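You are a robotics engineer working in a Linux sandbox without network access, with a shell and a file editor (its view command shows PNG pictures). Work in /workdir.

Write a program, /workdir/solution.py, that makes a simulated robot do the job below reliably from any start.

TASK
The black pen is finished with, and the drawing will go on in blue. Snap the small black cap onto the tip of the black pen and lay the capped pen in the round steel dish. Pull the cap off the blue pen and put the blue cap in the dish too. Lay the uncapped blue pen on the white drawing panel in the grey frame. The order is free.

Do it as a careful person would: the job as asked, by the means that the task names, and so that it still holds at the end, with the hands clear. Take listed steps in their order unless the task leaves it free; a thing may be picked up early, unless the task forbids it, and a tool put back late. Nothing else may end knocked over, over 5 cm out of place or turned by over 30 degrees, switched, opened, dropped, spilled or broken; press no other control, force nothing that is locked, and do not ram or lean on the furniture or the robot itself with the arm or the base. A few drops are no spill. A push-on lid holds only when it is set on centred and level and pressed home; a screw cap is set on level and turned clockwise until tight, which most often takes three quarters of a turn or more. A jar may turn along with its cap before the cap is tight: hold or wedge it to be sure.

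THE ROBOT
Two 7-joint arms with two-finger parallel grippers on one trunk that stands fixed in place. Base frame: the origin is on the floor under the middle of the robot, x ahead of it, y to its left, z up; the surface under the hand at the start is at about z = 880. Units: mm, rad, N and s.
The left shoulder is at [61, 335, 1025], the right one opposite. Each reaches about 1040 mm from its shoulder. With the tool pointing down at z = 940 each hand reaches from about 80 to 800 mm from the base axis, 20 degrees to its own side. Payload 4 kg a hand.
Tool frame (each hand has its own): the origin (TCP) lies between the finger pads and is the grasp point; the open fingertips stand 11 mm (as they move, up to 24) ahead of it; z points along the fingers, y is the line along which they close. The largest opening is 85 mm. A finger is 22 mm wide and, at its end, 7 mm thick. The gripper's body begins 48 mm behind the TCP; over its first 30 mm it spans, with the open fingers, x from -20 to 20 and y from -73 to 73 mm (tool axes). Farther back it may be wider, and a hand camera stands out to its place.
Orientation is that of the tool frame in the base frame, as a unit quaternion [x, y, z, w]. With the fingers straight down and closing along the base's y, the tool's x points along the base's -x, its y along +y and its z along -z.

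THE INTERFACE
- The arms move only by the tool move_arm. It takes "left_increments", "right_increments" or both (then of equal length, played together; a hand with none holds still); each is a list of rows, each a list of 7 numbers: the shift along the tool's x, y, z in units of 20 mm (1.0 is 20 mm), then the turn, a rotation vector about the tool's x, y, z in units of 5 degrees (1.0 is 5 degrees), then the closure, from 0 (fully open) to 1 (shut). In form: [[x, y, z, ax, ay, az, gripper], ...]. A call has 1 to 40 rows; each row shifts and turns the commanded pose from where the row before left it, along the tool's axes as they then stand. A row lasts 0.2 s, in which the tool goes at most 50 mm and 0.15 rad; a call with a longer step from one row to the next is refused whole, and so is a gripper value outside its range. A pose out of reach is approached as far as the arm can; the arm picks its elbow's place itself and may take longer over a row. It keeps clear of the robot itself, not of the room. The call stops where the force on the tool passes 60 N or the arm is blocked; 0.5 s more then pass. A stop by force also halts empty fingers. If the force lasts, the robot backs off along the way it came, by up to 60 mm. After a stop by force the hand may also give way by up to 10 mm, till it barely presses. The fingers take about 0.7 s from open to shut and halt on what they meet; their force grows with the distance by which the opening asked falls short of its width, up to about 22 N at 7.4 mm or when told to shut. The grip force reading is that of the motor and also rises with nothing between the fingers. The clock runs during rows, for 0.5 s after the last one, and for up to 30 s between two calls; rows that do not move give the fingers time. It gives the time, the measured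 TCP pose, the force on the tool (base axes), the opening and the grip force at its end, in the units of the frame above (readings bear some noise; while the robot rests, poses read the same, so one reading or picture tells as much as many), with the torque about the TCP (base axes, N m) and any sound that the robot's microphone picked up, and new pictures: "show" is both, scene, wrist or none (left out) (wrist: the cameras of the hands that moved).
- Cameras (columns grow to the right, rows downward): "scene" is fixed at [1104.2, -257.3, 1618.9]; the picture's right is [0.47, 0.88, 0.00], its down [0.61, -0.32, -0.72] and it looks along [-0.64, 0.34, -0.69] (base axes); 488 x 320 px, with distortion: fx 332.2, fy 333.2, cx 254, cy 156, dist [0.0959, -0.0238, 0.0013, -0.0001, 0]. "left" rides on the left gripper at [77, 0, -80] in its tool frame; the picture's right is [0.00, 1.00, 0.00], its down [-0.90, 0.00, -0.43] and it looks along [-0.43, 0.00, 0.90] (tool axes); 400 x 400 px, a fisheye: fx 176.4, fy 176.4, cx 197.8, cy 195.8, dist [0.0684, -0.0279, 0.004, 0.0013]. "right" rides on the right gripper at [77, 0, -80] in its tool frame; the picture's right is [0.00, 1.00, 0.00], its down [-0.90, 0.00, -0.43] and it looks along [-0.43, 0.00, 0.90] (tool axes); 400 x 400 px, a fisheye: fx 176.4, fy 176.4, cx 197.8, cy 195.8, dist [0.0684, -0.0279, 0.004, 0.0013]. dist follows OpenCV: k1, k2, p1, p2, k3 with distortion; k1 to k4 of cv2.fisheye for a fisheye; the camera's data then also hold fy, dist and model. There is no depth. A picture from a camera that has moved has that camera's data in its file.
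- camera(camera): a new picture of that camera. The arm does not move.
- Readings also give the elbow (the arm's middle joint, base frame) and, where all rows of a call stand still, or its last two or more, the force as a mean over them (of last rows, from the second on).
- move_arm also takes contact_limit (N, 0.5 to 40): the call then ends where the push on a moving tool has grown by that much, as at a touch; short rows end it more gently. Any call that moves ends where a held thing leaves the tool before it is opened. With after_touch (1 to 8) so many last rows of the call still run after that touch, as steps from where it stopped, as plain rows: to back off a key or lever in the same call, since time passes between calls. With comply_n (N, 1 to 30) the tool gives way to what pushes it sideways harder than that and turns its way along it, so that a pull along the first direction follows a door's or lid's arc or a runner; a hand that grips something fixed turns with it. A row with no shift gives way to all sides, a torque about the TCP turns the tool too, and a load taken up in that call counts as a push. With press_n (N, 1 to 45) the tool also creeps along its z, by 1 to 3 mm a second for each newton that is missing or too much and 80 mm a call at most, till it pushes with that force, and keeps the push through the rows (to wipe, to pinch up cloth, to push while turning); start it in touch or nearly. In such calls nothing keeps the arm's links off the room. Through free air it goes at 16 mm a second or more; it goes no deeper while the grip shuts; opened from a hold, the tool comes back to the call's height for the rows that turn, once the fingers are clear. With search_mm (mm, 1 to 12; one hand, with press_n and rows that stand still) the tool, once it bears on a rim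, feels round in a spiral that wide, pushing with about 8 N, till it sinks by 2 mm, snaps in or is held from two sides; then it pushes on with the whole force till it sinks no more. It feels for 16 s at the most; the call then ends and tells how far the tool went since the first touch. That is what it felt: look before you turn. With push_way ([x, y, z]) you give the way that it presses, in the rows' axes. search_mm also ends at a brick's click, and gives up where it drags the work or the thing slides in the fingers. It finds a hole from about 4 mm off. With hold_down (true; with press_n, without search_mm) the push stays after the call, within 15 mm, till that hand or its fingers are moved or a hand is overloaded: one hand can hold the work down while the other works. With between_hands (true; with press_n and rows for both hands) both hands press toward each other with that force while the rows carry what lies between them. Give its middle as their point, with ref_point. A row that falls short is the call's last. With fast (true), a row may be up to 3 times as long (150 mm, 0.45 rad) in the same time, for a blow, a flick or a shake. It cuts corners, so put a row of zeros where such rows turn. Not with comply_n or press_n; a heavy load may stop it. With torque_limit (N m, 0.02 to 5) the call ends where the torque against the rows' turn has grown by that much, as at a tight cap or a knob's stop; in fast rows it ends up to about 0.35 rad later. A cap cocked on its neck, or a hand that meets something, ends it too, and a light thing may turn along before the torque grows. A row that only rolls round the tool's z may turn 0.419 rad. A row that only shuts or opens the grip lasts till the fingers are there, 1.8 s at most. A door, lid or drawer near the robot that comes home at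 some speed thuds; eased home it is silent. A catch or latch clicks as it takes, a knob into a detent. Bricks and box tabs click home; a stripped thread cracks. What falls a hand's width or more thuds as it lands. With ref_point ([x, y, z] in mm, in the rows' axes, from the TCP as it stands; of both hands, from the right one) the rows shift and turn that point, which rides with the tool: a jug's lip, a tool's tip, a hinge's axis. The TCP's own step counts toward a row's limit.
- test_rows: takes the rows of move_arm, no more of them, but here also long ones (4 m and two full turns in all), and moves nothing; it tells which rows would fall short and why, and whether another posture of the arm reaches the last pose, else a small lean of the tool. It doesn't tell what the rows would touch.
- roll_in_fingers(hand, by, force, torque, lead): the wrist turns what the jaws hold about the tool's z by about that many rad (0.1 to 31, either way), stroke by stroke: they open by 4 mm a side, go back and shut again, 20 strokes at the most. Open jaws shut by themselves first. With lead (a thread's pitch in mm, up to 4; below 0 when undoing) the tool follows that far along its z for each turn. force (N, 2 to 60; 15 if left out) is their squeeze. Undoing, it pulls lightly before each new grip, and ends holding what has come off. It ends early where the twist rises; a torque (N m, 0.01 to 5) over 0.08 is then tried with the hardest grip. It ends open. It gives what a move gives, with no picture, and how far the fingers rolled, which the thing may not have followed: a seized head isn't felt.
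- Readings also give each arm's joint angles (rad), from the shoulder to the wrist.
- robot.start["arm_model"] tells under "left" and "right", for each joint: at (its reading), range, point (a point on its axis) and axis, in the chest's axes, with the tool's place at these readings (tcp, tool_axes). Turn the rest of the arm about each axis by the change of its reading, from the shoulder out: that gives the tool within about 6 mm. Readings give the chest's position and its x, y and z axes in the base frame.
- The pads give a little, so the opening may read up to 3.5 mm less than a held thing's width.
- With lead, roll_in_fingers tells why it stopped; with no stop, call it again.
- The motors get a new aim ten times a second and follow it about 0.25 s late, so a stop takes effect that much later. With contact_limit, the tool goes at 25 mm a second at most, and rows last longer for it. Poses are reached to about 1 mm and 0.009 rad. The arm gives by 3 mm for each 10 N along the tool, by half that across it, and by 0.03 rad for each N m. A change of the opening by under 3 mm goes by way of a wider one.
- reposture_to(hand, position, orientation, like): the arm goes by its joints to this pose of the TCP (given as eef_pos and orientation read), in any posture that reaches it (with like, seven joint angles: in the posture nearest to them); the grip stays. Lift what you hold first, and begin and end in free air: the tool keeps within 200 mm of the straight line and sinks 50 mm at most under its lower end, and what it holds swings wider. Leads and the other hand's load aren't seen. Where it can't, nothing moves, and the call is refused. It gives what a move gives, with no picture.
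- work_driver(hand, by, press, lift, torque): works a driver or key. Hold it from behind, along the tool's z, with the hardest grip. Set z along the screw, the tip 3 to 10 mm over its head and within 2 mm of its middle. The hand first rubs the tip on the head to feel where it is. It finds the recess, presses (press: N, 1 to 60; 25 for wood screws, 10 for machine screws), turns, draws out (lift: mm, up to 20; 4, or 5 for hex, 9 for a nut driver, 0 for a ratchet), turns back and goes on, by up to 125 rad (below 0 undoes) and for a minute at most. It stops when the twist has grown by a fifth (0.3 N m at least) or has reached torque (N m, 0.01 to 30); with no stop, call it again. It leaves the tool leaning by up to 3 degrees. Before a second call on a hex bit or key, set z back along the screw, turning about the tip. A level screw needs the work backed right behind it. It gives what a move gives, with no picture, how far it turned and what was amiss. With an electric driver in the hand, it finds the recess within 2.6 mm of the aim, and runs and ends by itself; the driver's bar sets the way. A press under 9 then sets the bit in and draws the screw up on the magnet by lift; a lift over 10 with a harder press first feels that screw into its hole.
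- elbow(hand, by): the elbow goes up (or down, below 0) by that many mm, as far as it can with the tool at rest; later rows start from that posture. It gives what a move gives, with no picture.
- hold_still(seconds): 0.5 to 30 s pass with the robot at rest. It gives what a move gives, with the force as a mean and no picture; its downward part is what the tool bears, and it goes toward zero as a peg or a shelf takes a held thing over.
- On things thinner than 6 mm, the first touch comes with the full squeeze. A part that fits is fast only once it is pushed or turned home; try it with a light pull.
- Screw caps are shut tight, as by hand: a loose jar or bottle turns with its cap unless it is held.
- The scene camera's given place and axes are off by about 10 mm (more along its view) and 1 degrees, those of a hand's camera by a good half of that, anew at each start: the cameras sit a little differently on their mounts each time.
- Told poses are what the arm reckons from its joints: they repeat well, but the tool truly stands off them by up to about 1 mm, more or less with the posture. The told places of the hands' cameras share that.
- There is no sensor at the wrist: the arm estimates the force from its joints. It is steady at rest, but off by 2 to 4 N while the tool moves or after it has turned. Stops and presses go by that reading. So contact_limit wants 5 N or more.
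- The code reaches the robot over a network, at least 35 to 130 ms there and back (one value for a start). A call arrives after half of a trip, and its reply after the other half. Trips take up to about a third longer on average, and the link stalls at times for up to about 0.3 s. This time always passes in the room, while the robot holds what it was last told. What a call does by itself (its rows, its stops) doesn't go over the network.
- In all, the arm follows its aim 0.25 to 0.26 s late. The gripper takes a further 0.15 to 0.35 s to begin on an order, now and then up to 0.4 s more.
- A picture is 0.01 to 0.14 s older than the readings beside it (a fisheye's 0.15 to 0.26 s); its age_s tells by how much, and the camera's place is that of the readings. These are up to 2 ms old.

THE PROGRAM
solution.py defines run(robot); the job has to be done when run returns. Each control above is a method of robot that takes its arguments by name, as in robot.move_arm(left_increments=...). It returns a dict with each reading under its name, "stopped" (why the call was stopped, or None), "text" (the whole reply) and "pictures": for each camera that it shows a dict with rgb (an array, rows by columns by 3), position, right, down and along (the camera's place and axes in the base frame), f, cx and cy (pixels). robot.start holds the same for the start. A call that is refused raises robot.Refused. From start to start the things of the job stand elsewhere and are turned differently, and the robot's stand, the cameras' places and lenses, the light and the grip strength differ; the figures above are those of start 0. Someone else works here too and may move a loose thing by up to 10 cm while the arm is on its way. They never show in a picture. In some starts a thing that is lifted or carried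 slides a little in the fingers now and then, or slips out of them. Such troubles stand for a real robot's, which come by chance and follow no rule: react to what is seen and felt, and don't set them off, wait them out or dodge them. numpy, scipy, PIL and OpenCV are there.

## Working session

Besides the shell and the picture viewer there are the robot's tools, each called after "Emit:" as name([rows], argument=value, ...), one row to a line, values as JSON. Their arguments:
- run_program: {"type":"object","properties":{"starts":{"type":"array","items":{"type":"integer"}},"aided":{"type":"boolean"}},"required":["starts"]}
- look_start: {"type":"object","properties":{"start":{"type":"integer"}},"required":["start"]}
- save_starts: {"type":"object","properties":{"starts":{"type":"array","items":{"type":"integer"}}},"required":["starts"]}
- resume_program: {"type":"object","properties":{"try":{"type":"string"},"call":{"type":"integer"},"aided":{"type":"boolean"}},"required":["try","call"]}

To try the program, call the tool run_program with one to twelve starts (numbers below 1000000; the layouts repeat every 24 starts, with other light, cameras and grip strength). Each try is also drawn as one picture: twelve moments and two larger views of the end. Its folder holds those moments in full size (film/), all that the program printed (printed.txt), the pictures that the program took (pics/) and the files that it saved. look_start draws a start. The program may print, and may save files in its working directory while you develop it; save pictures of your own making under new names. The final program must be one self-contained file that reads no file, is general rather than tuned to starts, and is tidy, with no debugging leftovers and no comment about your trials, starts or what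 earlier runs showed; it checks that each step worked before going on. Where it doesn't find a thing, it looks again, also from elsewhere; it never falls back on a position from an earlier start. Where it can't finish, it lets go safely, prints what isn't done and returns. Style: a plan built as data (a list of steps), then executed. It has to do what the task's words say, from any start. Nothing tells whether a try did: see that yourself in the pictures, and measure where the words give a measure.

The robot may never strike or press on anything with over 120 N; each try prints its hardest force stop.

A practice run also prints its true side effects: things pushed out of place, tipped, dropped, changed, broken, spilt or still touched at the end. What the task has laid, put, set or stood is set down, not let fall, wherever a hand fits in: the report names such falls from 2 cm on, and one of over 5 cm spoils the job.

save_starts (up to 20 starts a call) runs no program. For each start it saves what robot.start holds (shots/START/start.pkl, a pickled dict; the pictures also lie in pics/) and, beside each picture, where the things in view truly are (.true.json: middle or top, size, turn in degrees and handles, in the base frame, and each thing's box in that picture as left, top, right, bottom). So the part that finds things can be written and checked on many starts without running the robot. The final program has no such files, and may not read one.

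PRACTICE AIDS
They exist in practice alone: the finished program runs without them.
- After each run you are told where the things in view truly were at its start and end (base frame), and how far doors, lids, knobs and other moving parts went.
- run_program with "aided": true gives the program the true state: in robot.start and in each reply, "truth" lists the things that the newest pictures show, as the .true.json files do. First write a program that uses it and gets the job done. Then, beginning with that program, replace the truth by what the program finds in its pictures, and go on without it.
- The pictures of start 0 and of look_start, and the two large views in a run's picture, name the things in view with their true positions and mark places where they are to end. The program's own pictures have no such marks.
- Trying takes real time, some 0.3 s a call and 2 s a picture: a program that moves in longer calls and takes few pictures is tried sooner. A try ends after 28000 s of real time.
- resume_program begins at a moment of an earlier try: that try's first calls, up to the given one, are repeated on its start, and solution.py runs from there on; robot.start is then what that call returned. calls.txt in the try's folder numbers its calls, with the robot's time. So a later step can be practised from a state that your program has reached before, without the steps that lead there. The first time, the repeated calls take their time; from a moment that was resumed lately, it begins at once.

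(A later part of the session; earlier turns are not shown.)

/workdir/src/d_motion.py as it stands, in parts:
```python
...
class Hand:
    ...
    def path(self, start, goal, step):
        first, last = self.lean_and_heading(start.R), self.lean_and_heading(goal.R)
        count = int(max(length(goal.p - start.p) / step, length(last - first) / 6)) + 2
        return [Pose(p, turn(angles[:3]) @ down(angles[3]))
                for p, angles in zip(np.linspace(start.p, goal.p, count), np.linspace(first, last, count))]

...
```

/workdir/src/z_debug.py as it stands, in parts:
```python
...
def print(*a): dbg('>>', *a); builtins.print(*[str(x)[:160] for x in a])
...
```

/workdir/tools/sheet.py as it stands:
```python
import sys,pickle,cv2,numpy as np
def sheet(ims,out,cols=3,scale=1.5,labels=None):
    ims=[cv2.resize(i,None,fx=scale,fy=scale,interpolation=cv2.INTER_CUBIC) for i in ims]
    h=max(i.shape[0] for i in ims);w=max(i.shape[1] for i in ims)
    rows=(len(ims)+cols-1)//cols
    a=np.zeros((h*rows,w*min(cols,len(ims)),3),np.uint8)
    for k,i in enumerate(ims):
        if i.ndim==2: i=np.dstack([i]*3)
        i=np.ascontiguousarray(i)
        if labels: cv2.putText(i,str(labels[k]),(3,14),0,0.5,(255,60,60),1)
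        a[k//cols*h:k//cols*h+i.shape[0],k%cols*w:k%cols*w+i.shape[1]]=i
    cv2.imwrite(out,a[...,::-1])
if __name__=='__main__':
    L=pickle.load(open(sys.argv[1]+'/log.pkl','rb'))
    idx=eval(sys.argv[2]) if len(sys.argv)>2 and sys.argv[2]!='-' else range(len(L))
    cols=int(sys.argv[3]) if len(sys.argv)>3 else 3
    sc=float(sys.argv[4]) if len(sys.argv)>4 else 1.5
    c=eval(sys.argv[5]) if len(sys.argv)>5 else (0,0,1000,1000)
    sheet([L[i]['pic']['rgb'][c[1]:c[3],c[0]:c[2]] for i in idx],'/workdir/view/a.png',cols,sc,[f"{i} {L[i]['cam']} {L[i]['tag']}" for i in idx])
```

```bash
cd /workdir && sed -n 400,800p solution.py
```

```text
    if not len(pixels):
        return 0.0
    share = likeness(colour, *(sample(channel, pixels) for channel in (view.red, view.green, view.blue))).mean()
    return agreement(view, rod.outline, pose) * np.interp(share, (0.35, 0.6), (0, 1))


def ring_contrast(view, pen):
    """How much brighter than the barrel a pen is, all across, where the grey ring near its butt should be."""
    round_about = ROD_RADIUS * turn(np.outer((-30, 0, 30), X)) @ unit(pen.into(view.camera.p) * (0, 1, 1))
    lines = pen.out(np.outer(RING_AT + np.arange(-6, 7, 1.5), X)[:, None] + round_about)
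    red = sample(view.red, view.project(lines)) + 0.05
    return min(red[2:-2].max(0) / red[[0, -1]].max(0)) - 1 if view.sees(lines).all() else 0.1


def fit_rod(views, rods, colour, pose, slack):
    """The best fit near a pose of any of the rod's variants; the worst view gives its quality."""
    fits = [(rod, fit(views, rod.outline, pose, slack)) for rod in rods]
    return best_of(Sighting(min(rod_quality(view, rod, colour, at) for view in views), at) for rod, at in fits)


def pen_at(view, rods, colour, place, heading):
    """The best reading of a slender patch as a pen: either way round and, above the bench, perhaps leaning."""
    tilts = (0, -PEN_LEAN, PEN_LEAN) if place[2] > DISH_FLOOR else (0,)
    fits = [fit_rod([view], rods[:1], colour, Pose(place, down(heading + flip, tilt)), (14, 8, 7, 0.1, 3, 5.5))
            for flip in (0, 180) for tilt in tilts]
    return best_of(Sighting(quality * np.interp(ring_contrast(view, pose), (0, 0.2), (0.75, 1)), pose)
                   for quality, pose in fits)


def cap_at(view, rods, colour, place, heading):
    """The best reading of a slender patch as a cap: lying either way round, or standing."""
    lying = best_of(fit_rod([view], rods[:1], colour, Pose(place, down(heading + flip)), (14, 8, 1.35, 0.1, 3, 30))
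                    for flip in (0, 180))
    upright = Pose(place + (CAP_HALF - ROD_RADIUS) * Z, down(90, -90))
    standing = fit_rod([view], rods, colour, upright, (1, 16, 16, 0.1, 0.1, 0.1))
    # A standing cap looks just like one that happens to lie along the line of sight.
    return standing if standing.quality > min(0.87, lying.quality) else lying


def find_rod(view, rods, colour, centre, half, ruled_out):
    """Search a square of a level surface for a pen or a cap."""
    size = rods[0].front[0]
    chart = Chart(view, centre + ROD_RADIUS * Z, half + size, 2)
    body = lattice(np.arange(-0.8, 0.81, 2 / size) * size, [-2, 0, 2]).reshape(-1, 2) @ (1, 1j)
    fence = np.concatenate([body + 13j, body - 13j, (size + 12) * np.exp(1j * np.arange(0, 6.28, 0.1))])
    weights = np.repeat([1 / len(body), -40 / size / len(fence)], [len(body), len(fence)])
    patches = chart.matches(chart.slender(colour), lambda spin: (np.append(body, fence) * spin, weights),
                            np.arange(0, 180, 300 / size), 12)
    return best_of((cap_at if rods is CAP else pen_at)(view, rods, colour, place, heading)
                   for score, place, heading in patches if score > 0.25 and not ruled_out(place))


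def end_brightness(view, cap, sign):
    """How bright the middle of a lying cap's end is beside its side; the open end is the darker one."""
    face = cap.out(lattice([sign * CAP_HALF], [-1, 0, 1], [-1, 0, 1]))
    side = cap.out(lattice([-4, 0, 4], [-1, 0, 1], [0]))
    return sample(view.shade, view.project(face)).mean() / (sample(view.shade, view.project(side)).mean() + 0.01)


def clutter_on(view, panel):
    """Points of the panel that something covers."""
    chart = Chart(view, panel.p, length(PANEL_HALF), 3)
    inside = chart.seen & (abs(panel.into(chart.points)[..., :2]) < PANEL_HALF - 12).all(-1)
    if not inside.any():
        return np.empty((0, 3))
    dim = np.any([channel < 0.6 * np.median(channel[inside]) for channel in chart.rgb], 0)
    return chart.points[ndimage.binary_opening(inside & dim, np.ones((2, 2)))]


# ---------------------------------------------------------------------------- moving

EASY_POSTURE = [0, 0.2, 0, 1.6, 0, 1.3, 0]


class Setback(Exception):
    """A step did not work out. The plan goes on from the first step that is still to do."""


class Thing:
    """A thing of the job. Its pose is None while it is held or its place is not known."""

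    def __init__(self, name, colour=None, rods=None, finder=None):
        self.name, self.colour, self.rods, self.finder = name, colour, rods, finder
        self.pose = self.last_place = None
        self.false_leads = []
        self.in_place = False

    def body(self):
        """Points inside it, ROD_RADIUS from its surface at the most."""
        if self.rods:
            return self.pose.out(self.rods[0].spine)
        circle = (DISH_RADIUS - 3) * turn(np.outer(np.arange(0, 360, 4), Z)) @ X
        return np.concatenate([circle + vec(*self.pose.p[:2], DISH_RIM - depth) for depth in (5, 15, 25)])


class Hand:
    """One hand: its commanded pose (aim), its load and the load's pose in the tool frame (grasp)."""

    def __init__(self, name, side):
        self.name, self.side = name, side
        self.home = Pose(vec(400, 220 * side, BENCH + 210), down(0))
        self.opening, self.cramped = FULL_OPENING, True
        self.aim = self.mount = self.load = self.grasp = None

    @property
    def held(self):
        return self.aim @ self.grasp

    def holding_at(self, pose):
        return pose @ self.grasp.inverse()

    def unload(self):
        thing, self.load = self.load, None
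        thing.last_place = self.held.p
        return thing

    def lean_and_heading(self, axes):
        """Axes as a heading, counted within the wrist's range, and a lean from the vertical after it."""
        hinge = np.cross(-Z, axes[:, 2])
        lean = unit(hinge) * np.degrees(np.arctan2(length(hinge), -axes[2, 2]))
        return np.append(lean, wrapped(heading_of(turn(-lean) @ axes[:, 0]), -20 * self.side))

    def path(self, start, goal, step):
        first, last = self.lean_and_heading(start.R), self.lean_and_heading(goal.R)
        count = int(max(length(goal.p - start.p) / step, length(last - first) / 6)) + 2
        return [Pose(p, turn(angles[:3]) @ down(angles[3]))
                for p, angles in zip(np.linspace(start.p, goal.p, count), np.linspace(first, last, count))]

    def rows(self, poses):
        changes = [before.inverse() @ after for before, after in zip(poses, poses[1:])]
        return [vec(*change.p / 20, *Rotation.from_matrix(change.R).as_rotvec(degrees=True) / 5,
                    1 - self.opening / FULL_OPENING).tolist() for change in changes]


class Arms:
    """Moves the hands clear of the known obstacles and of each other, and keeps watch on their loads."""

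    def __init__(self, robot, obstacles):
        self.robot, self.reading, self.obstacles = robot, robot.start, obstacles
        self.left, self.right = self.hands = Hand("left", 1), Hand("right", -1)
        self.sounds = ""
        for hand in self.hands:
            hand.aim = self.tool(hand)

    def tool(self, hand):
        axes = Rotation.from_quat(self.reading[hand.name + "_orientation"]).as_matrix()
        return Pose(vec(*self.reading[hand.name + "_eef_pos"]), axes)

    def width(self, hand):
        return self.reading[hand.name + "_gripper_width"]

    def note(self, reading):
        self.reading = reading
        self.sounds += str(reading.get("heard") or "")

    def settle(self):
        """Come to rest, take the measured poses as the aims, and make sure that nothing has slipped out."""
        self.note(self.robot.hold_still(seconds=0.6))
        for hand in self.hands:
            hand.aim = self.tool(hand)
        lost = [hand.unload().name for hand in self.hands if hand.load and self.width(hand) < 7.5]
        if lost:
            raise Setback(f"the {' and the '.join(lost)} slipped out of the fingers")

    def play(self, hand, poses, **options):
        """Lead a hand through poses. Tells why it was stopped, if it was."""
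        rows = hand.rows(poses)
        for first in range(0, len(rows), 40):
            self.note(self.robot.move_arm(**{hand.name + "_increments": rows[first:first + 40]}, **options))
            if stopped := self.reading["stopped"]:
                self.settle()
                return stopped
        hand.aim = poses[-1]
        return None

    def feel(self, hand, goal, force):
        """Creep towards a pose. Tells whether the hand touched something on the way."""
        return bool(self.play(hand, hand.path(hand.aim, goal, 2), contact_limit=force))

    def move(self, hand, goal, step=28, give=6):
        """Go straight to a pose, falling short by no more than give."""
        if stopped := self.play(hand, hand.path(hand.aim, goal, step)):
            raise Setback(stopped)
        if length(self.tool(hand).p - goal.p) > give:
            self.settle()
            if length(hand.aim.p - goal.p) > give:
                hand.cramped = True
                raise Setback(f"the {hand.name} hand did not get to its aim")

    def is_at_ease(self, hand):
        return not hand.cramped and abs(self.reading[hand.name + "_joint angles"][0]) < 1.75

    def ease(self, hand):
        """Lead a hand up and home, and there, in free air, bring the arm's joints to the middle of their ranges."""
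        self.make_way(hand, hand.home.p)
        for goal in (Pose(vec(*hand.aim.p[:2], hand.home.p[2]), hand.aim.R), hand.home):
            self.play(hand, hand.path(hand.aim, goal, 28))
            self.settle()
        self.note(self.robot.reposture_to(hand=hand.name, position=hand.home.p.tolist(), like=EASY_POSTURE,
                                          orientation=Rotation.from_matrix(hand.home.R).as_quat().tolist()))
        hand.cramped = bool(self.reading["stopped"])
        self.settle()

    def shift(self, hand, by, **options):
        self.move(hand, hand.aim.moved(by), **options)

    def touch_down(self, hand, goal, beyond):
        """Creep down to a pose, or so far beyond, and tell whether the hand touched. An early touch is tried again."""
        for _ in range(2):
            if not self.feel(hand, goal.moved(-beyond * Z), 5.5):
                return False
            self.shift(hand, Z)
            if hand.aim.p[2] < goal.p[2] + 4:
                break
        return True

    def open_to(self, hand, opening):
        if opening != hand.opening:
            hand.opening = opening
            self.play(hand, [hand.aim] * 2)

    def shut_on(self, hand, thing, grasp):
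        self.open_to(hand, 0)
        width = self.width(hand)
        if not 8.5 < width < 14.5:
            self.open_to(hand, max(28, width + 10))
            raise Setback(f"the fingers shut to {width} mm, which is not the {thing.name}'s width")
        hand.load, hand.grasp, thing.pose = thing, grasp, None

    def reaches(self, hand, pose):
        self.make_way(hand, pose.p)
        rows = hand.rows([*hand.path(hand.aim, pose, 100)[:-1:3], pose])
        return "every row is in reach" in self.robot.test_rows(**{hand.name + "_increments": rows})["text"]

    def clearance(self, tool, opening, load=None, grasp=None, ignore=None):
        """The least gap between a hand, with its load, and the known obstacles."""
        bodies = [thing.body() for thing in self.obstacles if thing.pose and thing is not ignore]
        if not bodies:
            return np.inf
        points, boxes = tool.into(np.concatenate(bodies))[:, None], hand_boxes(opening)
        gap = length(points - np.clip(points, boxes[:, 0], boxes[:, 1])).min()
        if load:
            gap = min(gap, length(points - grasp.out(load.rods[0].spine)).min() - ROD_RADIUS)
        return gap - ROD_RADIUS

    def is_free(self, hand, tool):
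        lowest = tool.out(hand.grasp.out(hand.load.rods[0].spine) if hand.load else FINGERTIP * Z[None])[:, 2].min()
        return lowest > BENCH + 20 and self.clearance(tool, self.width(hand), hand.load, hand.grasp) > 6

    def raised_free(self, hand, tool):
        while not self.is_free(hand, tool):
            tool = tool.moved(5 * Z)
        return tool

    def glide(self, hand, goal):
        """Go to a pose on the lowest way that is free."""
        for level in min(hand.aim.p[2], goal.p[2]) + np.arange(0, 130, 5):
            start, end = (pose.moved(max(0, level - pose.p[2]) * Z) for pose in (hand.aim, goal))
            if all(self.is_free(hand, pose) for pose in hand.path(start, end, 8)):
                break
        for corner, raised_from in ((start, hand.aim), (end, goal)):
            if corner.p[2] > raised_from.p[2]:
                self.move(hand, corner)
        self.move(hand, goal)

    def make_way(self, hand, place):
        """Send the other hand to its own side if it is too near a place."""
        other = self.left if hand is self.right else self.right
        if (other.aim.p[1] - place[1]) * other.side < 250:
            aside = np.clip(place[1] + 280 * other.side, -580, 580)
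            height = BENCH + (62 if other.load else 150)
            self.glide(other, self.raised_free(other, Pose(vec(other.home.p[0], aside, height), other.home.R)))

    def travel(self, hand, goal):
        self.make_way(hand, goal.p)
        self.glide(hand, goal)

    def picture(self, hand):
        self.settle()
        return self.robot.camera(camera=hand.name)["pictures"][hand.name]

    def view(self, hand, show_loads=False):
        picture, blockers = self.picture(hand), []
        for each in self.hands:
            blockers.append((each.aim, hand_boxes(self.width(each))[:-1 if each is hand else None]))
            if each.load and not show_loads:
                blockers.append((each.held, (each.load.rods[0].spine[[0, -1]] + [[-8], [8]])[None]))
        return View(picture, hand.aim @ hand.mount, blockers)


# ---------------------------------------------------------------------------- the job

MEETING_HEIGHT = BENCH + 54
RIGHT_SHOULDER = vec(61, -335, 1025)
WORK_AREA = vec(200, -450), vec(950, 620)

# Poses of a rod in the tool frame: across upright fingers, across slanting ones, and a cap taken standing.
UPRIGHT = Pose(vec(0, 0, 19.3))
SLANTED = Pose(vec(-7.1, 0, 20.9), turn(-35 * Y))
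ENDWISE = Pose(vec(0, 0, 24), turn(-70 * Y))

LOOKOUTS = [(name, Pose(vec(x, y, BENCH + height), down(heading, pitch))) for name, x, y, height, heading, pitch in [
    ("left", 400, 270, 210, 0, 8),
    ("right", 400, -110, 210, 0, 5),
    ("right", 600, -60, 150, 25, 35),
    ("left", 380, 430, 210, 0, 10),
    ("left", 400, 80, 190, 0, 10),
    ("right", 400, -380, 190, 0, 10),
    ("right", 600, -280, 170, 0, 25),
    ("right", 400, -200, 170, 80, 10),
    ("left", 400, 290, 170, -80, 10),
    ("right", 680, 40, 170, 30, 30)]]


class Job(Arms):
    def __init__(self, robot):
        self.black_pen, self.black_cap = Thing("black pen", "black", BARE_PEN), Thing("black cap", "black", CAP)
        self.blue_pen, self.blue_cap = Thing("blue pen", "blue", CAPPED_PEN), Thing("blue cap", "blue", CAP)
        self.dish, self.panel = Thing("dish", finder=find_dish), Thing("drawing panel", finder=find_panel)
        super().__init__(robot, [self.black_pen, self.black_cap, self.blue_pen, self.blue_cap, self.dish])
        self.work_places = None
        self.inspected = False

    # ------------------------------------------------------------------------ looking

    def calibrate(self, hand):
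        pictures = [self.robot.start["pictures"][hand.name]]
        for lookout in (pose for name, pose in LOOKOUTS if name == hand.name):
            self.travel(hand, lookout)
            pictures.append(self.picture(hand))
            mount = calibrated_mount(pictures)
            if max(agreement(View(each, mount), gripper_outline, Pose(CAMERA_MOUNT.p)) for each in pictures) > 0.7:
                hand.mount = mount
                return
        raise Setback("the fingers could not be made out")

    def spot(self, thing, view, centre, half):
        """Search a view for a thing within half of a point, note its pose, and tell whether it was found."""
        if thing.finder:
            sighting, needed = thing.finder(view, centre, half), 0.55
        else:
            others = [each.body() for each in self.obstacles if each.rods and each.pose and each is not thing]

            def ruled_out(place):
                return (any(place[:2] != np.clip(place[:2], *WORK_AREA))
                        or any(length((points - place)[:, :2]).min() < 9 for points in others + thing.false_leads))

            areas = [(vec(*centre[:2], BENCH), half)]
            if self.dish.pose and length((self.dish.pose.p - centre)[:2]) < half + DISH_RADIUS:
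                areas.append((self.dish.pose.p + (0 if thing.rods is CAP else 17) * Z, 50))
            sightings = [find_rod(view, thing.rods, thing.colour, *area, ruled_out) for area in areas]
            if thing.pose and thing.rods is not CAP:
                sightings.append(pen_at(view, thing.rods, thing.colour, thing.pose.p, heading_of(thing.pose.axis)))
            sighting, needed = best_of(sightings), 0.68
        thing.pose = sighting.pose if sighting.quality > needed else None
        if thing.pose:
            thing.last_place = thing.pose.p
        return bool(thing.pose)

    def sweep(self, things, lookouts):
        """Look from one place after another until all the things are found."""
        for name, lookout in lookouts:
            hand, missing = getattr(self, name), [thing for thing in things if not thing.pose]
            if missing and self.reaches(hand, lookout):
                self.travel(hand, lookout)
                view = self.view(hand)
                for thing in missing:
                    self.spot(thing, view, view.camera.p, 1.1 * (view.camera.p[2] - BENCH))

    def survey(self):
        loose = [self.black_pen, self.blue_pen, self.black_cap]
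        self.sweep(loose, LOOKOUTS[1:])
        self.sweep([self.dish], LOOKOUTS)
        self.sweep([self.panel], LOOKOUTS[2:])
        distances = [thing.pose.p[0] for thing in loose if thing.pose]
        if not distances:
            raise Setback("no pen is in sight")
        ahead = np.clip(np.mean(distances) - 55, 380, 480)
        self.work_places = [vec(ahead, y, 0) for y in (-90, -130, -50, -170, -210)]

    def find(self, hand, thing):
        """Make sure that a thing's place is known: look where it last was, then from ever farther lookouts."""
        if thing.pose:
            return
        lookouts = LOOKOUTS
        if thing.last_place is not None:
            above = Pose(vec(*thing.last_place[:2], BENCH + 150) - 50 * X, down(0, 10))
            lookouts = [(hand.name, above)] + sorted(LOOKOUTS, key=lambda lookout: (
                bool(getattr(self, lookout[0]).load), length(lookout[1].p - above.p)))
        self.sweep([thing], lookouts)
        if not thing.pose:
            thing.false_leads = []
            raise Setback(f"the {thing.name} is not in sight")

    def home_in(self, hand, thing, vantage):
        """Look at a thing from close by until it is seen where it was expected. Returns that view."""
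        for _ in range(6):
            self.find(hand, thing)
            self.travel(hand, vantage())
            expected, view = thing.pose, self.view(hand)
            if not self.spot(thing, view, expected.p, 120):
```

```bash
cd /workdir && sed -n 800,1160p solution.py
```

```text
            if not self.spot(thing, view, expected.p, 120):
                thing.false_leads.append(expected.p[None])
            elif length(thing.pose.p - expected.p) < 15 and abs(thing.pose.axis @ expected.axis) > 0.9:
                return view
        raise Setback(f"the {thing.name} was not seen twice in one place")

    def measure_load(self, hand, watcher):
        """Find, with the watcher's camera, how a rod sits in the fingers. One that is not made out is set down."""
        thing, views = hand.load, [self.view(watcher, show_loads=True)]
        snug = fit_rod(views, thing.rods, thing.colour, hand.held, (12, 1.2, 3, 0.1, 3, 1))
        loose = fit_rod(views, thing.rods, thing.colour, hand.held, (25, 1.2, 10, 0.1, 30, 1))
        sighting = loose if loose.quality > snug.quality + 0.1 else snug
        if sighting.quality < 0.5:
            self.set_down(hand)
            raise Setback(f"the {thing.name} was not made out in the fingers")
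        grasp = hand.aim.inverse() @ sighting.pose
        hand.grasp = Pose(grasp.p * (1, 0, 1), turn(-heading_of(grasp.axis[::2]) * Y))

    def is_in_place(self, thing):
        if thing is self.blue_pen:
            return bool(thing.rods is BARE_PEN and self.panel.pose
                        and (abs(self.panel.pose.into(thing.body())[:, :2]) < PANEL_HALF).all())
        if thing is self.black_cap or thing.rods is BARE_PEN or not self.dish.pose:
            return False
        leeway = FLOOR_RADIUS if thing.rods is CAP else FLOOR_RADIUS / 2
        return length((thing.pose.p - self.dish.pose.p)[:2]) < leeway and thing.body()[:, 2].min() < DISH_RIM - 3

    def confirm(self, hand, thing):
        """See whether a thing that was laid down rests in its place."""
        view, expected = self.view(hand), thing.pose
        sighting = fit_rod([view], thing.rods, thing.colour, expected, (14, 14, 3, 0.1, 3, 10))
        if sighting.quality > 0.6:
            thing.pose = sighting.pose
        else:
            self.spot(thing, view, expected.p, 120)
        thing.in_place = bool(thing.pose) and self.is_in_place(thing)
        if not thing.in_place:
            raise Setback(f"the {thing.name} is not seen in its place")

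    # ------------------------------------------------------------------------ picking up

    def choose_grasp(self, hand, thing):
        """The rod's frame as it will be held, the grasp and the opening: the first with room and in reach."""
        place, axis = thing.pose.p, thing.pose.axis
        if abs(axis[2]) > 0.9:
            ways = [(Pose(place, down(-hand.side * heading, -90)), ENDWISE) for heading in (90, 60, 120, 30, 0)]
        else:
            tilt = np.degrees(np.arcsin(axis[2]))
            frame = Pose(place, down(heading_of(axis), tilt if abs(tilt) > 3 else 0))
            ways = [(frame, grasp @ Pose(offset * X))
                    for grasp in ((SLANTED, UPRIGHT) if hand is self.right else (UPRIGHT,))
                    for offset in ((4,) if thing.rods is CAP else (0, 15, -12, 30, 45))]
        options = [(frame, grasp, opening) for frame, grasp in ways for opening in (28, 19)]
        options.sort(key=lambda way: -min(4, self.clearance(way[0] @ way[1].inverse(), way[2], ignore=thing)))
        for frame, grasp, opening in options:
            if self.reaches(hand, frame @ grasp.inverse()):
                return frame, grasp, opening
        thing.false_leads.append(place[None])
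        thing.pose = None
        raise Setback(f"what looks like the {thing.name} is out of reach")

    def turn_to_mouth(self, hand, cap):
        """Look at both ends of a lying cap, and turn its noted pose so that x points to the open one."""
        heading = wrapped(2 * heading_of(cap.pose.axis) + 180) / 2
        brightness = []
        for sign in (1, -1):
            eye = cap.pose.p + 115 * sign * cap.pose.axis + 125 * Z
            self.travel(hand, Pose(eye, down(heading)) @ Pose(40 * X - hand.mount.p))
            view = self.view(hand)
            seen = fit_rod([view], CAP, cap.colour, cap.pose, (5, 5, 0.5, 0.1, 0.1, 3)).pose
            brightness.append(end_brightness(view, seen, sign))
        if brightness[0] > brightness[1]:
            cap.pose = cap.pose @ Pose(np.zeros(3), turn(180 * Z))

    def pick_up(self, hand, thing):
        def hover(height):
            frame, grasp, _ = self.choose_grasp(hand, thing)
            return self.raised_free(hand, (frame @ grasp.inverse()).moved(height * Z))

        self.set_down(hand)
        self.open_to(hand, 28)
        views = [self.home_in(hand, thing, partial(hover, 55))]
        if self.is_in_place(thing):
            thing.in_place = True
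            return
        lying = abs(thing.pose.axis[2]) < 0.9
        if lying and thing is self.black_cap:
            self.turn_to_mouth(hand, thing)
        self.travel(hand, hover(24))
        views.append(self.view(hand))
        slack = (8, 8, 6, 0.1, 3, 6) if lying else (1, 8, 8, 0.1, 0.1, 0.1)
        sighting = fit_rod(views, thing.rods, thing.colour, thing.pose, slack)
        if sighting.quality < 0.6:
            raise Setback(f"the {thing.name} is no longer where it was seen")
        thing.pose = sighting.pose
        frame, grasp, opening = self.choose_grasp(hand, thing)
        tool = frame @ grasp.inverse()
        self.open_to(hand, opening)
        self.move(hand, Pose(vec(*tool.p[:2], hand.aim.p[2]), tool.R), step=10)
        self.touch_down(hand, tool, 9 if abs(frame.axis[2]) < 0.1 else 0)
        try:
            if hand.aim.p[2] > tool.p[2] + 7:
                raise Setback(f"the fingers met something above the {thing.name}")
            self.shut_on(hand, thing, grasp)
        finally:
            self.shift(hand, 35 * Z, step=10)
        if thing.rods is not CAP:
            self.measure_load(hand, hand)
        if hand is self.right and np.allclose(grasp.R, UPRIGHT.R):
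            self.set_down(hand)
            raise Setback(f"the {thing.name} had to be laid down another way round first")

    # ------------------------------------------------------------------------ laying down

    def lay(self, hand, rest, tolerance=16):
        """Lower the load to a resting pose until it touches, let go and rise."""
        tool = hand.holding_at(rest)
        self.travel(hand, self.raised_free(hand, tool.moved((tolerance + 6) * Z)))
        if not self.touch_down(hand, tool, 14) or hand.aim.p[2] > tool.p[2] + tolerance:
            self.shift(hand, 40 * Z, step=10)
            raise Setback(f"the {hand.load.name} did not touch down at the height expected")
        hand.unload().pose = rest
        self.open_to(hand, 24)
        self.shift(hand, 70 * Z, step=10)

    def set_down(self, hand):
        """Lay whatever a hand holds on a free place of the bench."""
        if hand.load:
            tilt = -25 if hand.grasp.axis[2] > 0.85 else 0
            rests = [Pose(place + vec(ahead, 0, BENCH + ROD_RADIUS), down(-30 * hand.side, tilt))
                     for ahead in (0, -50, 50) for place in self.work_places]
            self.lay(hand, max(rests, key=lambda rest: min(25, self.clearance(
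                hand.holding_at(rest), 28, hand.load, hand.grasp))), tolerance=40)

    def over_dish(self, hand, rest):
        """Bring the load over the dish, looking where that now is. Rest gives the load's pose for the dish's."""
        def vantage():
            tool = hand.holding_at(rest(self.dish.pose.p))
            above = Pose(vec(*tool.p[:2], DISH_RIM + FINGERTIP + 10), down(heading_of(tool.axis)))
            return self.raised_free(hand, above @ Pose(-14 * X))

        self.home_in(hand, self.dish, vantage)

    def lay_pen_in_dish(self, hand, pen):
        def rest(middle):
            cap_end = Pose(middle + vec(0, 5 - FLOOR_RADIUS, ROD_RADIUS), down(-90, -PEN_LEAN))
            return cap_end @ Pose(-pen.rods[0].front[0] * X)

        self.over_dish(hand, rest)
        self.measure_load(hand, hand)
        self.lay(hand, rest(self.dish.pose.p))
        self.confirm(hand, pen)

    def lay_cap_in_dish(self, hand, cap):
        def rest(middle):
            spots = [Pose(middle + 34 * sign * towards(heading) + ROD_RADIUS * Z, down(heading) @ hand.grasp.R)
                     for heading in (0, -45, 45, -90) for sign in (-1, 1)]
            return max(spots, key=lambda spot: min(6, self.clearance(hand.holding_at(spot), 24, cap, hand.grasp)))

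        self.over_dish(hand, rest)
        self.lay(hand, rest(self.dish.pose.p))
        self.confirm(hand, cap)

    def lay_pen_on_panel(self, hand, pen):
        def rest(offset):
            middle = self.panel.pose
            return Pose(middle.out(offset * X) + ROD_RADIUS * Z, down(heading_of(middle.p - RIGHT_SHOULDER)))

        def room(pose):
            spine = pose.out(pen.rods[0].spine)
            to_clutter = length(clutter[:, None] - spine).min(initial=np.inf)
            return min(to_clutter - 30, PANEL_HALF[0] - abs(self.panel.pose.into(spine)[:, 0]).max())

        view = self.home_in(hand, self.panel, lambda: hand.holding_at(rest(-30) @ Pose(vec(-140, 0, -36))))
        clutter = clutter_on(view, self.panel.pose)
        for pose in sorted(map(rest, range(-70, 71, 10)), key=room, reverse=True):
            if room(pose) > 0 and self.reaches(hand, hand.holding_at(pose).moved(-14 * Z)):
                break
        else:
            raise Setback("no free place on the panel is in reach")
        self.travel(hand, hand.holding_at(pose.moved(30 * Z)))
        self.measure_load(hand, hand)
        self.lay(hand, pose)
        self.confirm(hand, pen)

    # ------------------------------------------------------------------------ working with both hands

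    def meeting_place(self, offsets):
        """A place to bring two rods end to end; offsets are the tools' poses about it."""
        places = [place + MEETING_HEIGHT * Z for place in self.work_places]
        return max(places, key=lambda place: sum(min(20, self.clearance(tool.moved(place), 35)) for tool in offsets))

    def looks_capped(self, hand, view):
        capped, bare = (fit_rod([view], rods, hand.load.colour, hand.held, (15, 2, 4, 0.1, 6, 1.5)).quality
                        for rods in (CAPPED_PEN, BARE_PEN))
        return capped > bare

    def snap_cap_on(self, holder, pusher):
        pen, cap = holder.load, pusher.load
        pen_frame = Pose(SHOULDER_AT * Y, down(-90, 0, 45))
        cap_frame = Pose(-CAP_HALF * Y, down(90, 0, 45))
        seat = self.meeting_place([holder.holding_at(pen_frame), pusher.holding_at(cap_frame)]) + 19 * Y

        def pusher_at(depth):
            return pusher.holding_at(cap_frame.moved(seat + depth * Y))

        self.glide(pusher, pusher_at(-60))
        for depth in (-42, -30, -30, -30):
            self.glide(holder, holder.holding_at(pen_frame.moved(seat)))
            self.move(pusher, pusher_at(depth), step=10)
            self.measure_load(holder, pusher)
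            self.measure_load(pusher, holder)
            if depth > -40 and length(pusher.held.into(holder.held.out(NIB_AT * X))[1:]) < 1.5:
                break
        self.move(holder, holder.holding_at(pen_frame.moved(seat)))
        self.move(pusher, pusher_at(-23), step=5)
        if self.feel(pusher, pusher_at(-5), 7) and pusher.held.out(CAP_HALF * X)[1] < seat[1] - 12:
            self.move(pusher, pusher_at(-50), step=10)
            self.set_down(pusher)
            raise Setback("the tip did not go into the cap")
        self.sounds = ""
        for depth in range(14, 35, 4):
            self.move(pusher, pusher_at(depth), step=2, give=30)
            if "snap" in self.sounds:
                break
        self.shift(pusher, 3 * Y, step=2, give=30)
        self.move(pusher, pusher_at(2), step=4, give=30)
        if "snap" not in self.sounds or "pop" in self.sounds.split("snap")[-1]:
            self.move(pusher, pusher_at(-50), step=3)
            raise Setback("the cap did not snap on")
        pusher.unload()
        pen.rods = CAPPED_PEN
        self.open_to(pusher, 35)
        self.shift(pusher, -60 * Y)
        if not self.looks_capped(holder, self.view(holder, show_loads=True)):
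            pen.rods = BARE_PEN
            raise Setback(f"the {cap.name} is not on the pen")

    def pull_cap_off(self, holder, puller, cap):
        pen = holder.load
        pen_frame = Pose(-pen.rods[0].front[0] * Y, down(90, 0, 45))
        cap_frame, grasp = Pose(-CAP_HALF * Y, down(-90, 0, 45)), Pose(vec(6, 0, 18.5))
        self.set_down(puller)
        end = self.meeting_place([holder.holding_at(pen_frame), cap_frame @ grasp.inverse()])
        tool = cap_frame.moved(end) @ grasp.inverse()
        self.travel(holder, holder.holding_at(pen_frame.moved(end)))
        self.open_to(puller, 35)
        self.glide(puller, tool.moved(130 * Y))
        self.glide(puller, tool.moved(45 * Y))
        for _ in range(3):
            self.measure_load(holder, puller)
            off = length(holder.held.out(CAP_ON_PEN.p) - cap_frame.p - end)
            self.move(holder, holder.holding_at(pen_frame.moved(end)), step=10)
            if off < 4:
                break
        try:
            self.move(puller, tool, step=8)
            self.shut_on(puller, cap, grasp)
            pen.rods = BARE_PEN
        finally:
            self.move(puller, tool.moved(55 * Y), step=3)
        if self.looks_capped(holder, self.view(puller, show_loads=True)):
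            pen.rods = CAPPED_PEN
            puller.unload()
            raise Setback("the cap is still on the pen")

    # ------------------------------------------------------------------------ ending

    def inspect(self):
        """Look once more at all that was laid down."""
        self.home_in(self.left, self.dish, lambda: Pose(self.dish.pose.p + vec(-35, 0, 105), down(0)))
        for thing in (self.black_pen, self.blue_cap):
            if thing.in_place:
                self.confirm(self.left, thing)
        if self.blue_pen.in_place:
            self.travel(self.right, Pose(self.blue_pen.pose.p + 70 * Z, down(35, 35)) @ Pose(-FINGERTIP * Z))
            self.confirm(self.right, self.blue_pen)
        self.inspected = True

    def withdraw(self, hand):
        self.set_down(hand)
        self.travel(hand, hand.home)

    def is_withdrawn(self, hand):
        return not hand.load and length(self.tool(hand).p - hand.home.p) < 20


# ---------------------------------------------------------------------------- the plan

TRIES = 6


class Step(NamedTuple):
    """Giving up on a step gives up all the steps whose part begins with its own."""
    part: str
    name: str
    action: Callable
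    done: Callable


def make_plan(job):
    left, right = job.hands
    black_pen, black_cap, blue_pen, blue_cap = job.black_pen, job.black_cap, job.blue_pen, job.blue_cap
    return [
        Step("left arm", "ease the left arm", partial(job.ease, left), partial(job.is_at_ease, left)),
        Step("right arm", "ease the right arm", partial(job.ease, right), partial(job.is_at_ease, right)),
        Step("job", "calibrate the left camera", partial(job.calibrate, left), lambda: left.mount),
        Step("job", "calibrate the right camera", partial(job.calibrate, right), lambda: right.mount),
        Step("job", "look over the bench", job.survey, lambda: job.work_places),
        Step("job/black", "pick up the black cap", partial(job.pick_up, right, black_cap),
             lambda: right.load is black_cap or black_pen.rods is CAPPED_PEN),
        Step("job/black", "pick up the black pen", partial(job.pick_up, left, black_pen),
             lambda: left.load is black_pen or black_pen.in_place),
        Step("job/black", "snap the black cap onto the black pen", partial(job.snap_cap_on, left, right),
             lambda: black_pen.rods is CAPPED_PEN),
        Step("job/black", "lay the black pen in the dish", partial(job.lay_pen_in_dish, left, black_pen),
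             lambda: black_pen.in_place),
        Step("job/blue", "pick up the blue pen", partial(job.pick_up, right, blue_pen),
             lambda: right.load is blue_pen or blue_pen.in_place),
        Step("job/blue", "pull the cap off the blue pen", partial(job.pull_cap_off, right, left, blue_cap),
             lambda: blue_pen.rods is BARE_PEN),
        Step("job/blue/cap", "pick up the blue cap", partial(job.pick_up, left, blue_cap),
             lambda: left.load is blue_cap or blue_cap.in_place),
        Step("job/blue/cap", "lay the blue cap in the dish", partial(job.lay_cap_in_dish, left, blue_cap),
             lambda: blue_cap.in_place),
        Step("job/blue/pen", "lay the blue pen on the drawing panel", partial(job.lay_pen_on_panel, right, blue_pen),
             lambda: blue_pen.in_place),
        Step("job/check", "check that all lies in its place", job.inspect, lambda: job.inspected),
        Step("right hand", "withdraw the right hand", partial(job.withdraw, right), partial(job.is_withdrawn, right)),
        Step("left hand", "withdraw the left hand", partial(job.withdraw, left), partial(job.is_withdrawn, left))]


def attempt(robot, step):
    try:
        step.action()
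    except (Setback, robot.Refused) as setback:
        print(f"{step.name}: {setback}")


def execute(robot, plan):
    """Always take the first step still to do, so that a setback leads back to the steps that it undid."""
    tries, given_up = Counter(), ()
    while step := next((step for step in plan if not step.part.startswith(given_up) and not step.done()), None):
        tries[step.name] += 1
        if tries[step.name] > TRIES:
            given_up += (step.part,)
        else:
            attempt(robot, step)


def run(robot):
    plan = make_plan(Job(robot))
    execute(robot, plan)
    undone = [step.name for step in plan if not step.done()]
    print("Not done: " + "; ".join(undone) if undone else "The job is done.")
```

```bash
cd /workdir && cp solution.py final_027.py && cat > solution.py <<'EOF'
def run(robot):
    print(robot.start["text"])
    r = robot.camera(camera="right")
    for t in r.get("truth", []):
        print(t)
EOF
cat build.sh; ls tools; cat tools/dev.py | head -80
```

```text
#!/bin/bash
# build.sh [final | extra.py]
cd /workdir
cat src/a_base.py src/b_vision.py src/c_find.py src/d_motion.py src/e_job.py > solution.py
[ "$1" = final ] || cat src/z_debug.py $1 >> solution.py
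python3 -m py_compile solution.py && wc -l solution.py
brief.sh
cam.py
dev.py
gripmodel.py
inject.py
joints.py
margins.py
meas.py
mkinject.py
sheet.py
show.py
truth.py
import sys,pickle,glob,time
sys.path.insert(0,'/workdir/tools')
exec(''.join(open(f).read() for f in sorted(glob.glob('/workdir/src/[a-d]_*.py'))))
from sheet import sheet
np.set_printoptions(precision=2,suppress=True,linewidth=200)
OLD=[1,2,3,4,5,6,7,8,9,12,15,21]
_S,_MS=pickle.load(open('/workdir/grip.pkl','rb'))
def oldmount(s,h):
    return Pose(*pickle.load(open('/workdir/mounts.pkl','rb'))[s,h])
_L={}
def oldlog(s):
    if s not in _L: _L[s]=pickle.load(open(f'/workdir/runs/011_start{s}/log.pkl','rb'))
    return _L[s]
def toolpose(r,h): return Pose(vec(*r[h+'_eef_pos']),Rotation.from_quat(r[h+'_orientation']).as_matrix())
def oldview(s,tag,cam,k=0):
    l=[l for l in oldlog(s) if l['tag']==tag and l['cam']==cam]
    if len(l)<=k: return None
    l=l[k];r=l['read']
    v=View(l['pic'],toolpose(r,cam)@oldmount(s,cam),[(toolpose(r,h),hand_boxes(r[h+'_gripper_width'])[:-1 if h==cam else None]) for h in ('left','right')])
    v.l=l;v.tool={h:toolpose(r,h) for h in ('left','right')}
    return v
def draw(v,items,scale=3,crop=None,gain=None):
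    im=np.clip(np.dstack([v.red,v.green,v.blue])*.8,0,1)**(gain or .7)*255
    im=cv2.resize(im.astype(np.uint8),None,fx=scale,fy=scale,interpolation=cv2.INTER_CUBIC);al=[]
    for outline,pose in items:
        pcs=visible_pieces(v,outline,pose);px,n=traced(v,pose.out(pcs));off,good=edges_near(v,px,n,2.5);al.append(v.project(pose.out(outline(pose.into(v.camera.p)))).reshape(-1,2))
        for p,q,o,g in zip(px,n,off,good):
            a=(p+.5)*scale-.5
            cv2.line(im,tuple(np.round(a).astype(int)),tuple(np.round(a+q*4).astype(int)),(0,255,0) if g and abs(o)<1 else (255,0,0),1)
    if crop:
        al=np.concatenate(al);c=((al.max(0)+al.min(0))/2*scale).astype(int);w,h=(np.array(crop)*scale//2).astype(int)
        im=np.pad(im,((h,h),(w,w),(0,0)))[max(c[1],0):max(c[1],0)+2*h,max(c[0],0):max(c[0],0)+2*w]
    return im
def log(run):
    out=[]
    with open(glob.glob(f'/workdir/runs/{run}/log.pkl')[-1],'rb') as f:
        while True:
            try: l=pickle.load(f)
            except EOFError: return out
            v=View(l['pic'],Pose(*l['camera']),[(Pose(*a),b) for a,b in l['blockers']]);v.l=l;v.step=l['step'];v.cam=l['cam'];v.n=len(out)
            v.held={h:Pose(*p) for h,(n,p) in l['held'].items()};v.tool={h:Pose(*p) for h,p in l['tools'].items()}
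            out.append(v)
import json
from PIL import Image
def _pic(f):
    j=json.load(open(f[:-3]+'json'));j['rgb']=np.array(Image.open(f).convert('RGB'));j.setdefault('f',j.get('fx'));return j
def _campose(j): return Pose(vec(*j['position']),np.array([j['right'],j['down'],j['along']]).T)
def picviews(run,width=26):
    d=pickle.load(open('/workdir/shots/0/start.pkl','rb'));out={}
    for h in ('left','right'):
        told=toolpose(d,h).inverse()@_campose(d['pictures'][h])
        fs=sorted(glob.glob(f'/workdir/runs/{run}/pics/*_{h}.png'))
        m=calibrated_mount([_pic(f) for f in fs[:2]])
        for f in fs[1:]:
            j=_pic(f);t=_campose(j)@told.inverse();v=View(j,t@m,[(t,hand_boxes(width)[:-1])]);v.tool=t;v.cam=h
            out[int(f.split('/')[-1][:3])]=v
    return dict(sorted(out.items()))
def ps(p): return 'None' if p is None else '%s h%.1f t%.1f'%(p.p,heading_of(p.axis),np.degrees(np.arcsin(np.clip(p.axis[2],-1,1))))
```

Emit:
resume_program(try="027_start241", call=155, aided=true)

```text
start 241: the program ran to its end; ended at 217 s after 1 calls; force stops 0; side effects: spare pen2 is still touched; picture: runs/028_start241/film.png
truly, at the start (base frame, mm): pen middle [459.0, 99.0, 885.0], turned -90.0 degrees; steel parts dish middle [306.0, 217.0, 901.0], turned -108.0 degrees; pen middle [458.0, -150.0, 886.0], turned -90.0 degrees; white drawing panel top [698.0, 174.0, 885.0], turned -90.0 degrees; wavy contour stand middle [619.0, 396.0, 1019.0], turned -135.0 degrees; wavy front clamp lever middle [591.0, 365.0, 894.0], turned to -0.0 degrees (shut 0.0, open 90.0); pen cap middle [400.0, -31.0, 893.0], turned -90.0 degrees; wavy rear clamp lever middle [641.0, 415.0, 894.0], turned to -0.0 degrees (shut 0.0,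 open 90.0); pen cap middle [521.0, -151.0, 885.0], turned -90.0 degrees; spiral contour stand middle [719.0, 446.0, 1029.0], turned -135.0 degrees; spiral front clamp lever middle [691.0, 415.0, 894.0], turned to -0.0 degrees (shut 0.0, open 90.0); drawing frame middle [700.0, 175.0, 883.0], turned -90.0 degrees; white drawing panel middle [698.0, 167.0, 884.0], turned -90.0 degrees; pen middle [709.0, 267.0, 894.0], turned 107.0 degrees; spiral rear clamp lever middle [741.0, 465.0, 894.0], turned to -0.0 degrees (shut 0.0, open 90.0)
truly, at the end (base frame, mm): pen middle [306.0, 231.0, 915.0], turned 167.0 degrees; steel parts dish middle [306.0, 217.0, 901.0], turned -108.0 degrees; pen middle [701.0, 135.0, 890.0], turned -52.0 degrees; white drawing panel top [698.0, 174.0, 885.0], turned -90.0 degrees; white drawing panel middle [698.0, 168.0, 884.0], turned -90.0 degrees; drawing frame middle [700.0, 175.0, 883.0], turned -90.0 degrees; pen middle [709.0, 267.0, 894.0], turned 107.0 degrees; wavy contour stand middle [619.0, 396.0, 1019.0], turned -135.0 degrees; wavy front clamp lever middle [591.0, 365.0, 894.0], turned to -0.0 degrees (shut 0.0, open 90.0); pen cap middle [272.0, 220.0, 899.0], turned -90.0 degrees; wavy rear clamp lever middle [641.0, 415.0, 894.0], turned to -0.0 degrees (shut 0.0, open 90.0); spiral front clamp lever middle [691.0, 415.0, 894.0], turned to -0.0 degrees (shut 0.0, open 90.0); pen cap middle [305.0, 171.0, 902.0], turned 179.0 degrees; spiral contour stand middle [719.0, 446.0, 1029.0], turned -135.0 degrees; spiral rear clamp lever middle [741.0, 465.0, 894.0], turned to -0.0 degrees (shut 0.0, open 90.0); calibration angle middle [1035.0, 249.0, 880.0], turned -90.0 degrees
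truly, parts that move: wavy front clamp lever turns from 0 (shut) to 90 (open) degrees: -0 at the start, -0 to -0 on the way, -0 at the end; wavy rear clamp lever turns from 0 (shut) to 90 (open) degrees: -0 at the start, -0 to -0 on the way, -0 at the end; spiral front clamp lever turns from 0 (shut) to 90 (open) degrees: -0 at the start, -0 to -0 on the way, -0 at the end; spiral rear clamp lever turns from 0 (shut) to 90 (open) degrees: -0 at the start, -0 to -0 on the way, -0 at the end; pen drawer slides from 0 (shut) to 400 (open) mm: 0 at the start, 0 to 0 on the way, 0 at the end
11.0, 11.0, 137.0], 'yaw': 167.0, 'tilt': 102, 'foot_top_z': [893.0, 938.0]}
{'name': 'steel parts dish', 'centre': [306.0, 217.0, 901.0], 'size': [150.0, 146.0, 42.0], 'yaw': -108.0, 'tilt': 0, 'foot_top_z': [880.0, 922.0]}
{'name': 'pen', 'centre': [701.0, 135.0, 890.0], 'size': [11.0, 11.0, 137.0], 'yaw': -52.0, 'tilt': 90, 'foot_top_z': [884.0, 897.0]}
{'name': 'white drawing panel', 'top': [698.0, 174.0, 885.0], 'size': [250.0, 150.0], 'yaw': -90.0}
{'name': 'white drawing panel', 'centre': [698.0, 168.0, 884.0], 'size': [303.0, 181.0, 2.0], 'yaw': -90.0, 'tilt': 0, 'foot_top_z': [883.0, 885.0]}
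{'name': 'drawing frame', 'centre': [700.0, 175.0, 883.0], 'size': [312.0, 212.0, 14.0], 'yaw': -90.0, 'tilt': 0, 'foot_top_z': [876.0, 890.0]}
{'name': 'pen', 'centre': [709.0, 267.0, 894.0], 'size': [25.0, 25.0, 137.0], 'yaw': 107.0, 'tilt': 94, 'foot_top_z': [877.0, 912.0]}
{'name': 'wavy contour stand', 'centre': [619.0, 396.0, 1019.0], 'size': [116.0, 39.0, 285.0], 'yaw': -135.0, 'tilt': 0, 'foot_top_z': [876.0, 1161.0]}
{'name': 'wavy front clamp lever', 'centre': [591.0, 365.0, 894.0], 'handles': [[577.0, 352.0, 895.0]], 'moves': 'turns', 'axis': [-0.71, 0.71, 0.0], 'pivot': [600.0, 375.0, 891.0], 'now': -0.0, 'shut_open': [0.0, 90.0]}
{'name': 'pen cap', 'centre': [272.0, 220.0, 899.0], 'size': [13.0, 12.0, 27.0], 'yaw': -90.0, 'tilt': 90, 'foot_top_z': [891.0, 907.0]}
{'name': 'wavy rear clamp lever', 'centre': [641.0, 415.0, 894.0], 'handles': [[627.0, 402.0, 895.0]], 'moves': 'turns', 'axis': [-0.71, 0.71, 0.0], 'pivot': [650.0, 425.0, 891.0], 'now': -0.0, 'shut_open': [0.0, 90.0]}
{'name': 'spiral front clamp lever', 'centre': [691.0, 415.0, 894.0], 'handles': [[677.0, 402.0, 895.0]], 'moves': 'turns', 'axis': [-0.71, 0.71, 0.0], 'pivot': [700.0, 425.0, 891.0], 'now': -0.0, 'shut_open': [0.0, 90.0]}
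{'name': 'pen cap', 'centre': [305.0, 171.0, 902.0], 'size': [13.0, 12.0, 27.0], 'yaw': 179.0, 'tilt': 102, 'foot_top_z': [893.0, 911.0]}
{'name': 'spiral contour stand', 'centre': [719.0, 446.0, 1029.0], 'size': [116.0, 39.0, 306.0], 'yaw': -135.0, 'tilt': 0, 'foot_top_z': [876.0, 1182.0]}
{'name': 'spiral rear clamp lever', 'centre': [741.0, 465.0, 894.0], 'handles': [[727.0, 452.0, 895.0]], 'moves': 'turns', 'axis': [-0.71, 0.71, 0.0], 'pivot': [750.0, 475.0, 891.0], 'now': -0.0, 'shut_open': [0.0, 90.0]}
{'name': 'calibration angle', 'centre': [1035.0, 249.0, 880.0], 'size': [75.0, 104.0, 9.0], 'yaw': -90.0, 'tilt': 0, 'foot_top_z': [876.0, 885.0]}
```

```bash
cd /workdir && grep -v "^{'name'" runs/028_start241/printed.txt | cut -c1-400; python3 - <<'EOF'
import sys
sys.path.insert(0,'/workdir/tools')
from PIL import Image
import glob
fs=['runs/027_start241/pics/176_right.png','runs/027_start241/pics/182_right.png']+sorted(glob.glob('runs/028_start241/pics/*right.png'))[-1:]+['runs/027_start241/pics/191_right.png']
print(fs)
im=Image.new('RGB',(1600,800))
for i,f in enumerate(fs):
    a=Image.open(f).convert('RGB').crop((150,80,250,280)).resize((400,800),Image.BICUBIC)
    im.paste(a,(400*i,0))
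im.save('view/slip241.png')
EOF
```

```text
time: 217.3
left_eef_pos: [400.3, 411.2, 1030.7]
left_orientation: [1.0, 0.0, -0.001, -0.004]
left_force: [2.9, -0.8, -0.2]
left_moment: [0.04, 0.48, -0.23]
left_gripper_width: 24.4
left_grasp_force: 0.0
left_joint angles: [0.501, 0.147, 0.85, 1.799, -0.108, 1.246, 0.377]
left_elbow: [121.1, 304.9, 1440.0]
right_eef_pos: [695.3, 130.4, 921.5]
right_orientation: [0.901, 0.314, 0.282, -0.098]
right_force: [-1.3, 0.2, 0.8]
right_moment: [-0.12, -0.01, 0.1]
right_gripper_width: 0.0
right_grasp_force: 31.1
right_joint angles: [0.688, 0.86, 0.159, 1.117, -0.276, 0.576, 0.236]
right_elbow: [310.9, -131.0, 1298.0]
right joints allow a turn about the tool's z of: [3.665, -3.491]
chest position: [-0.1, 0.1, 1024.7]
chest axes: [[1.0, 0.0, 0.0], [0.0, 1.0, 0.0], [0.0, 0.0, 1.0]]
stopped in row 10 (right hand): the force on the tool changed by as much as was asked; the commanded pose now lies on the row's line, as far along as the tool got
['runs/027_start241/pics/176_right.png', 'runs/027_start241/pics/182_right.png', 'runs/028_start241/pics/186_right.png', 'runs/027_start241/pics/191_right.png']
```

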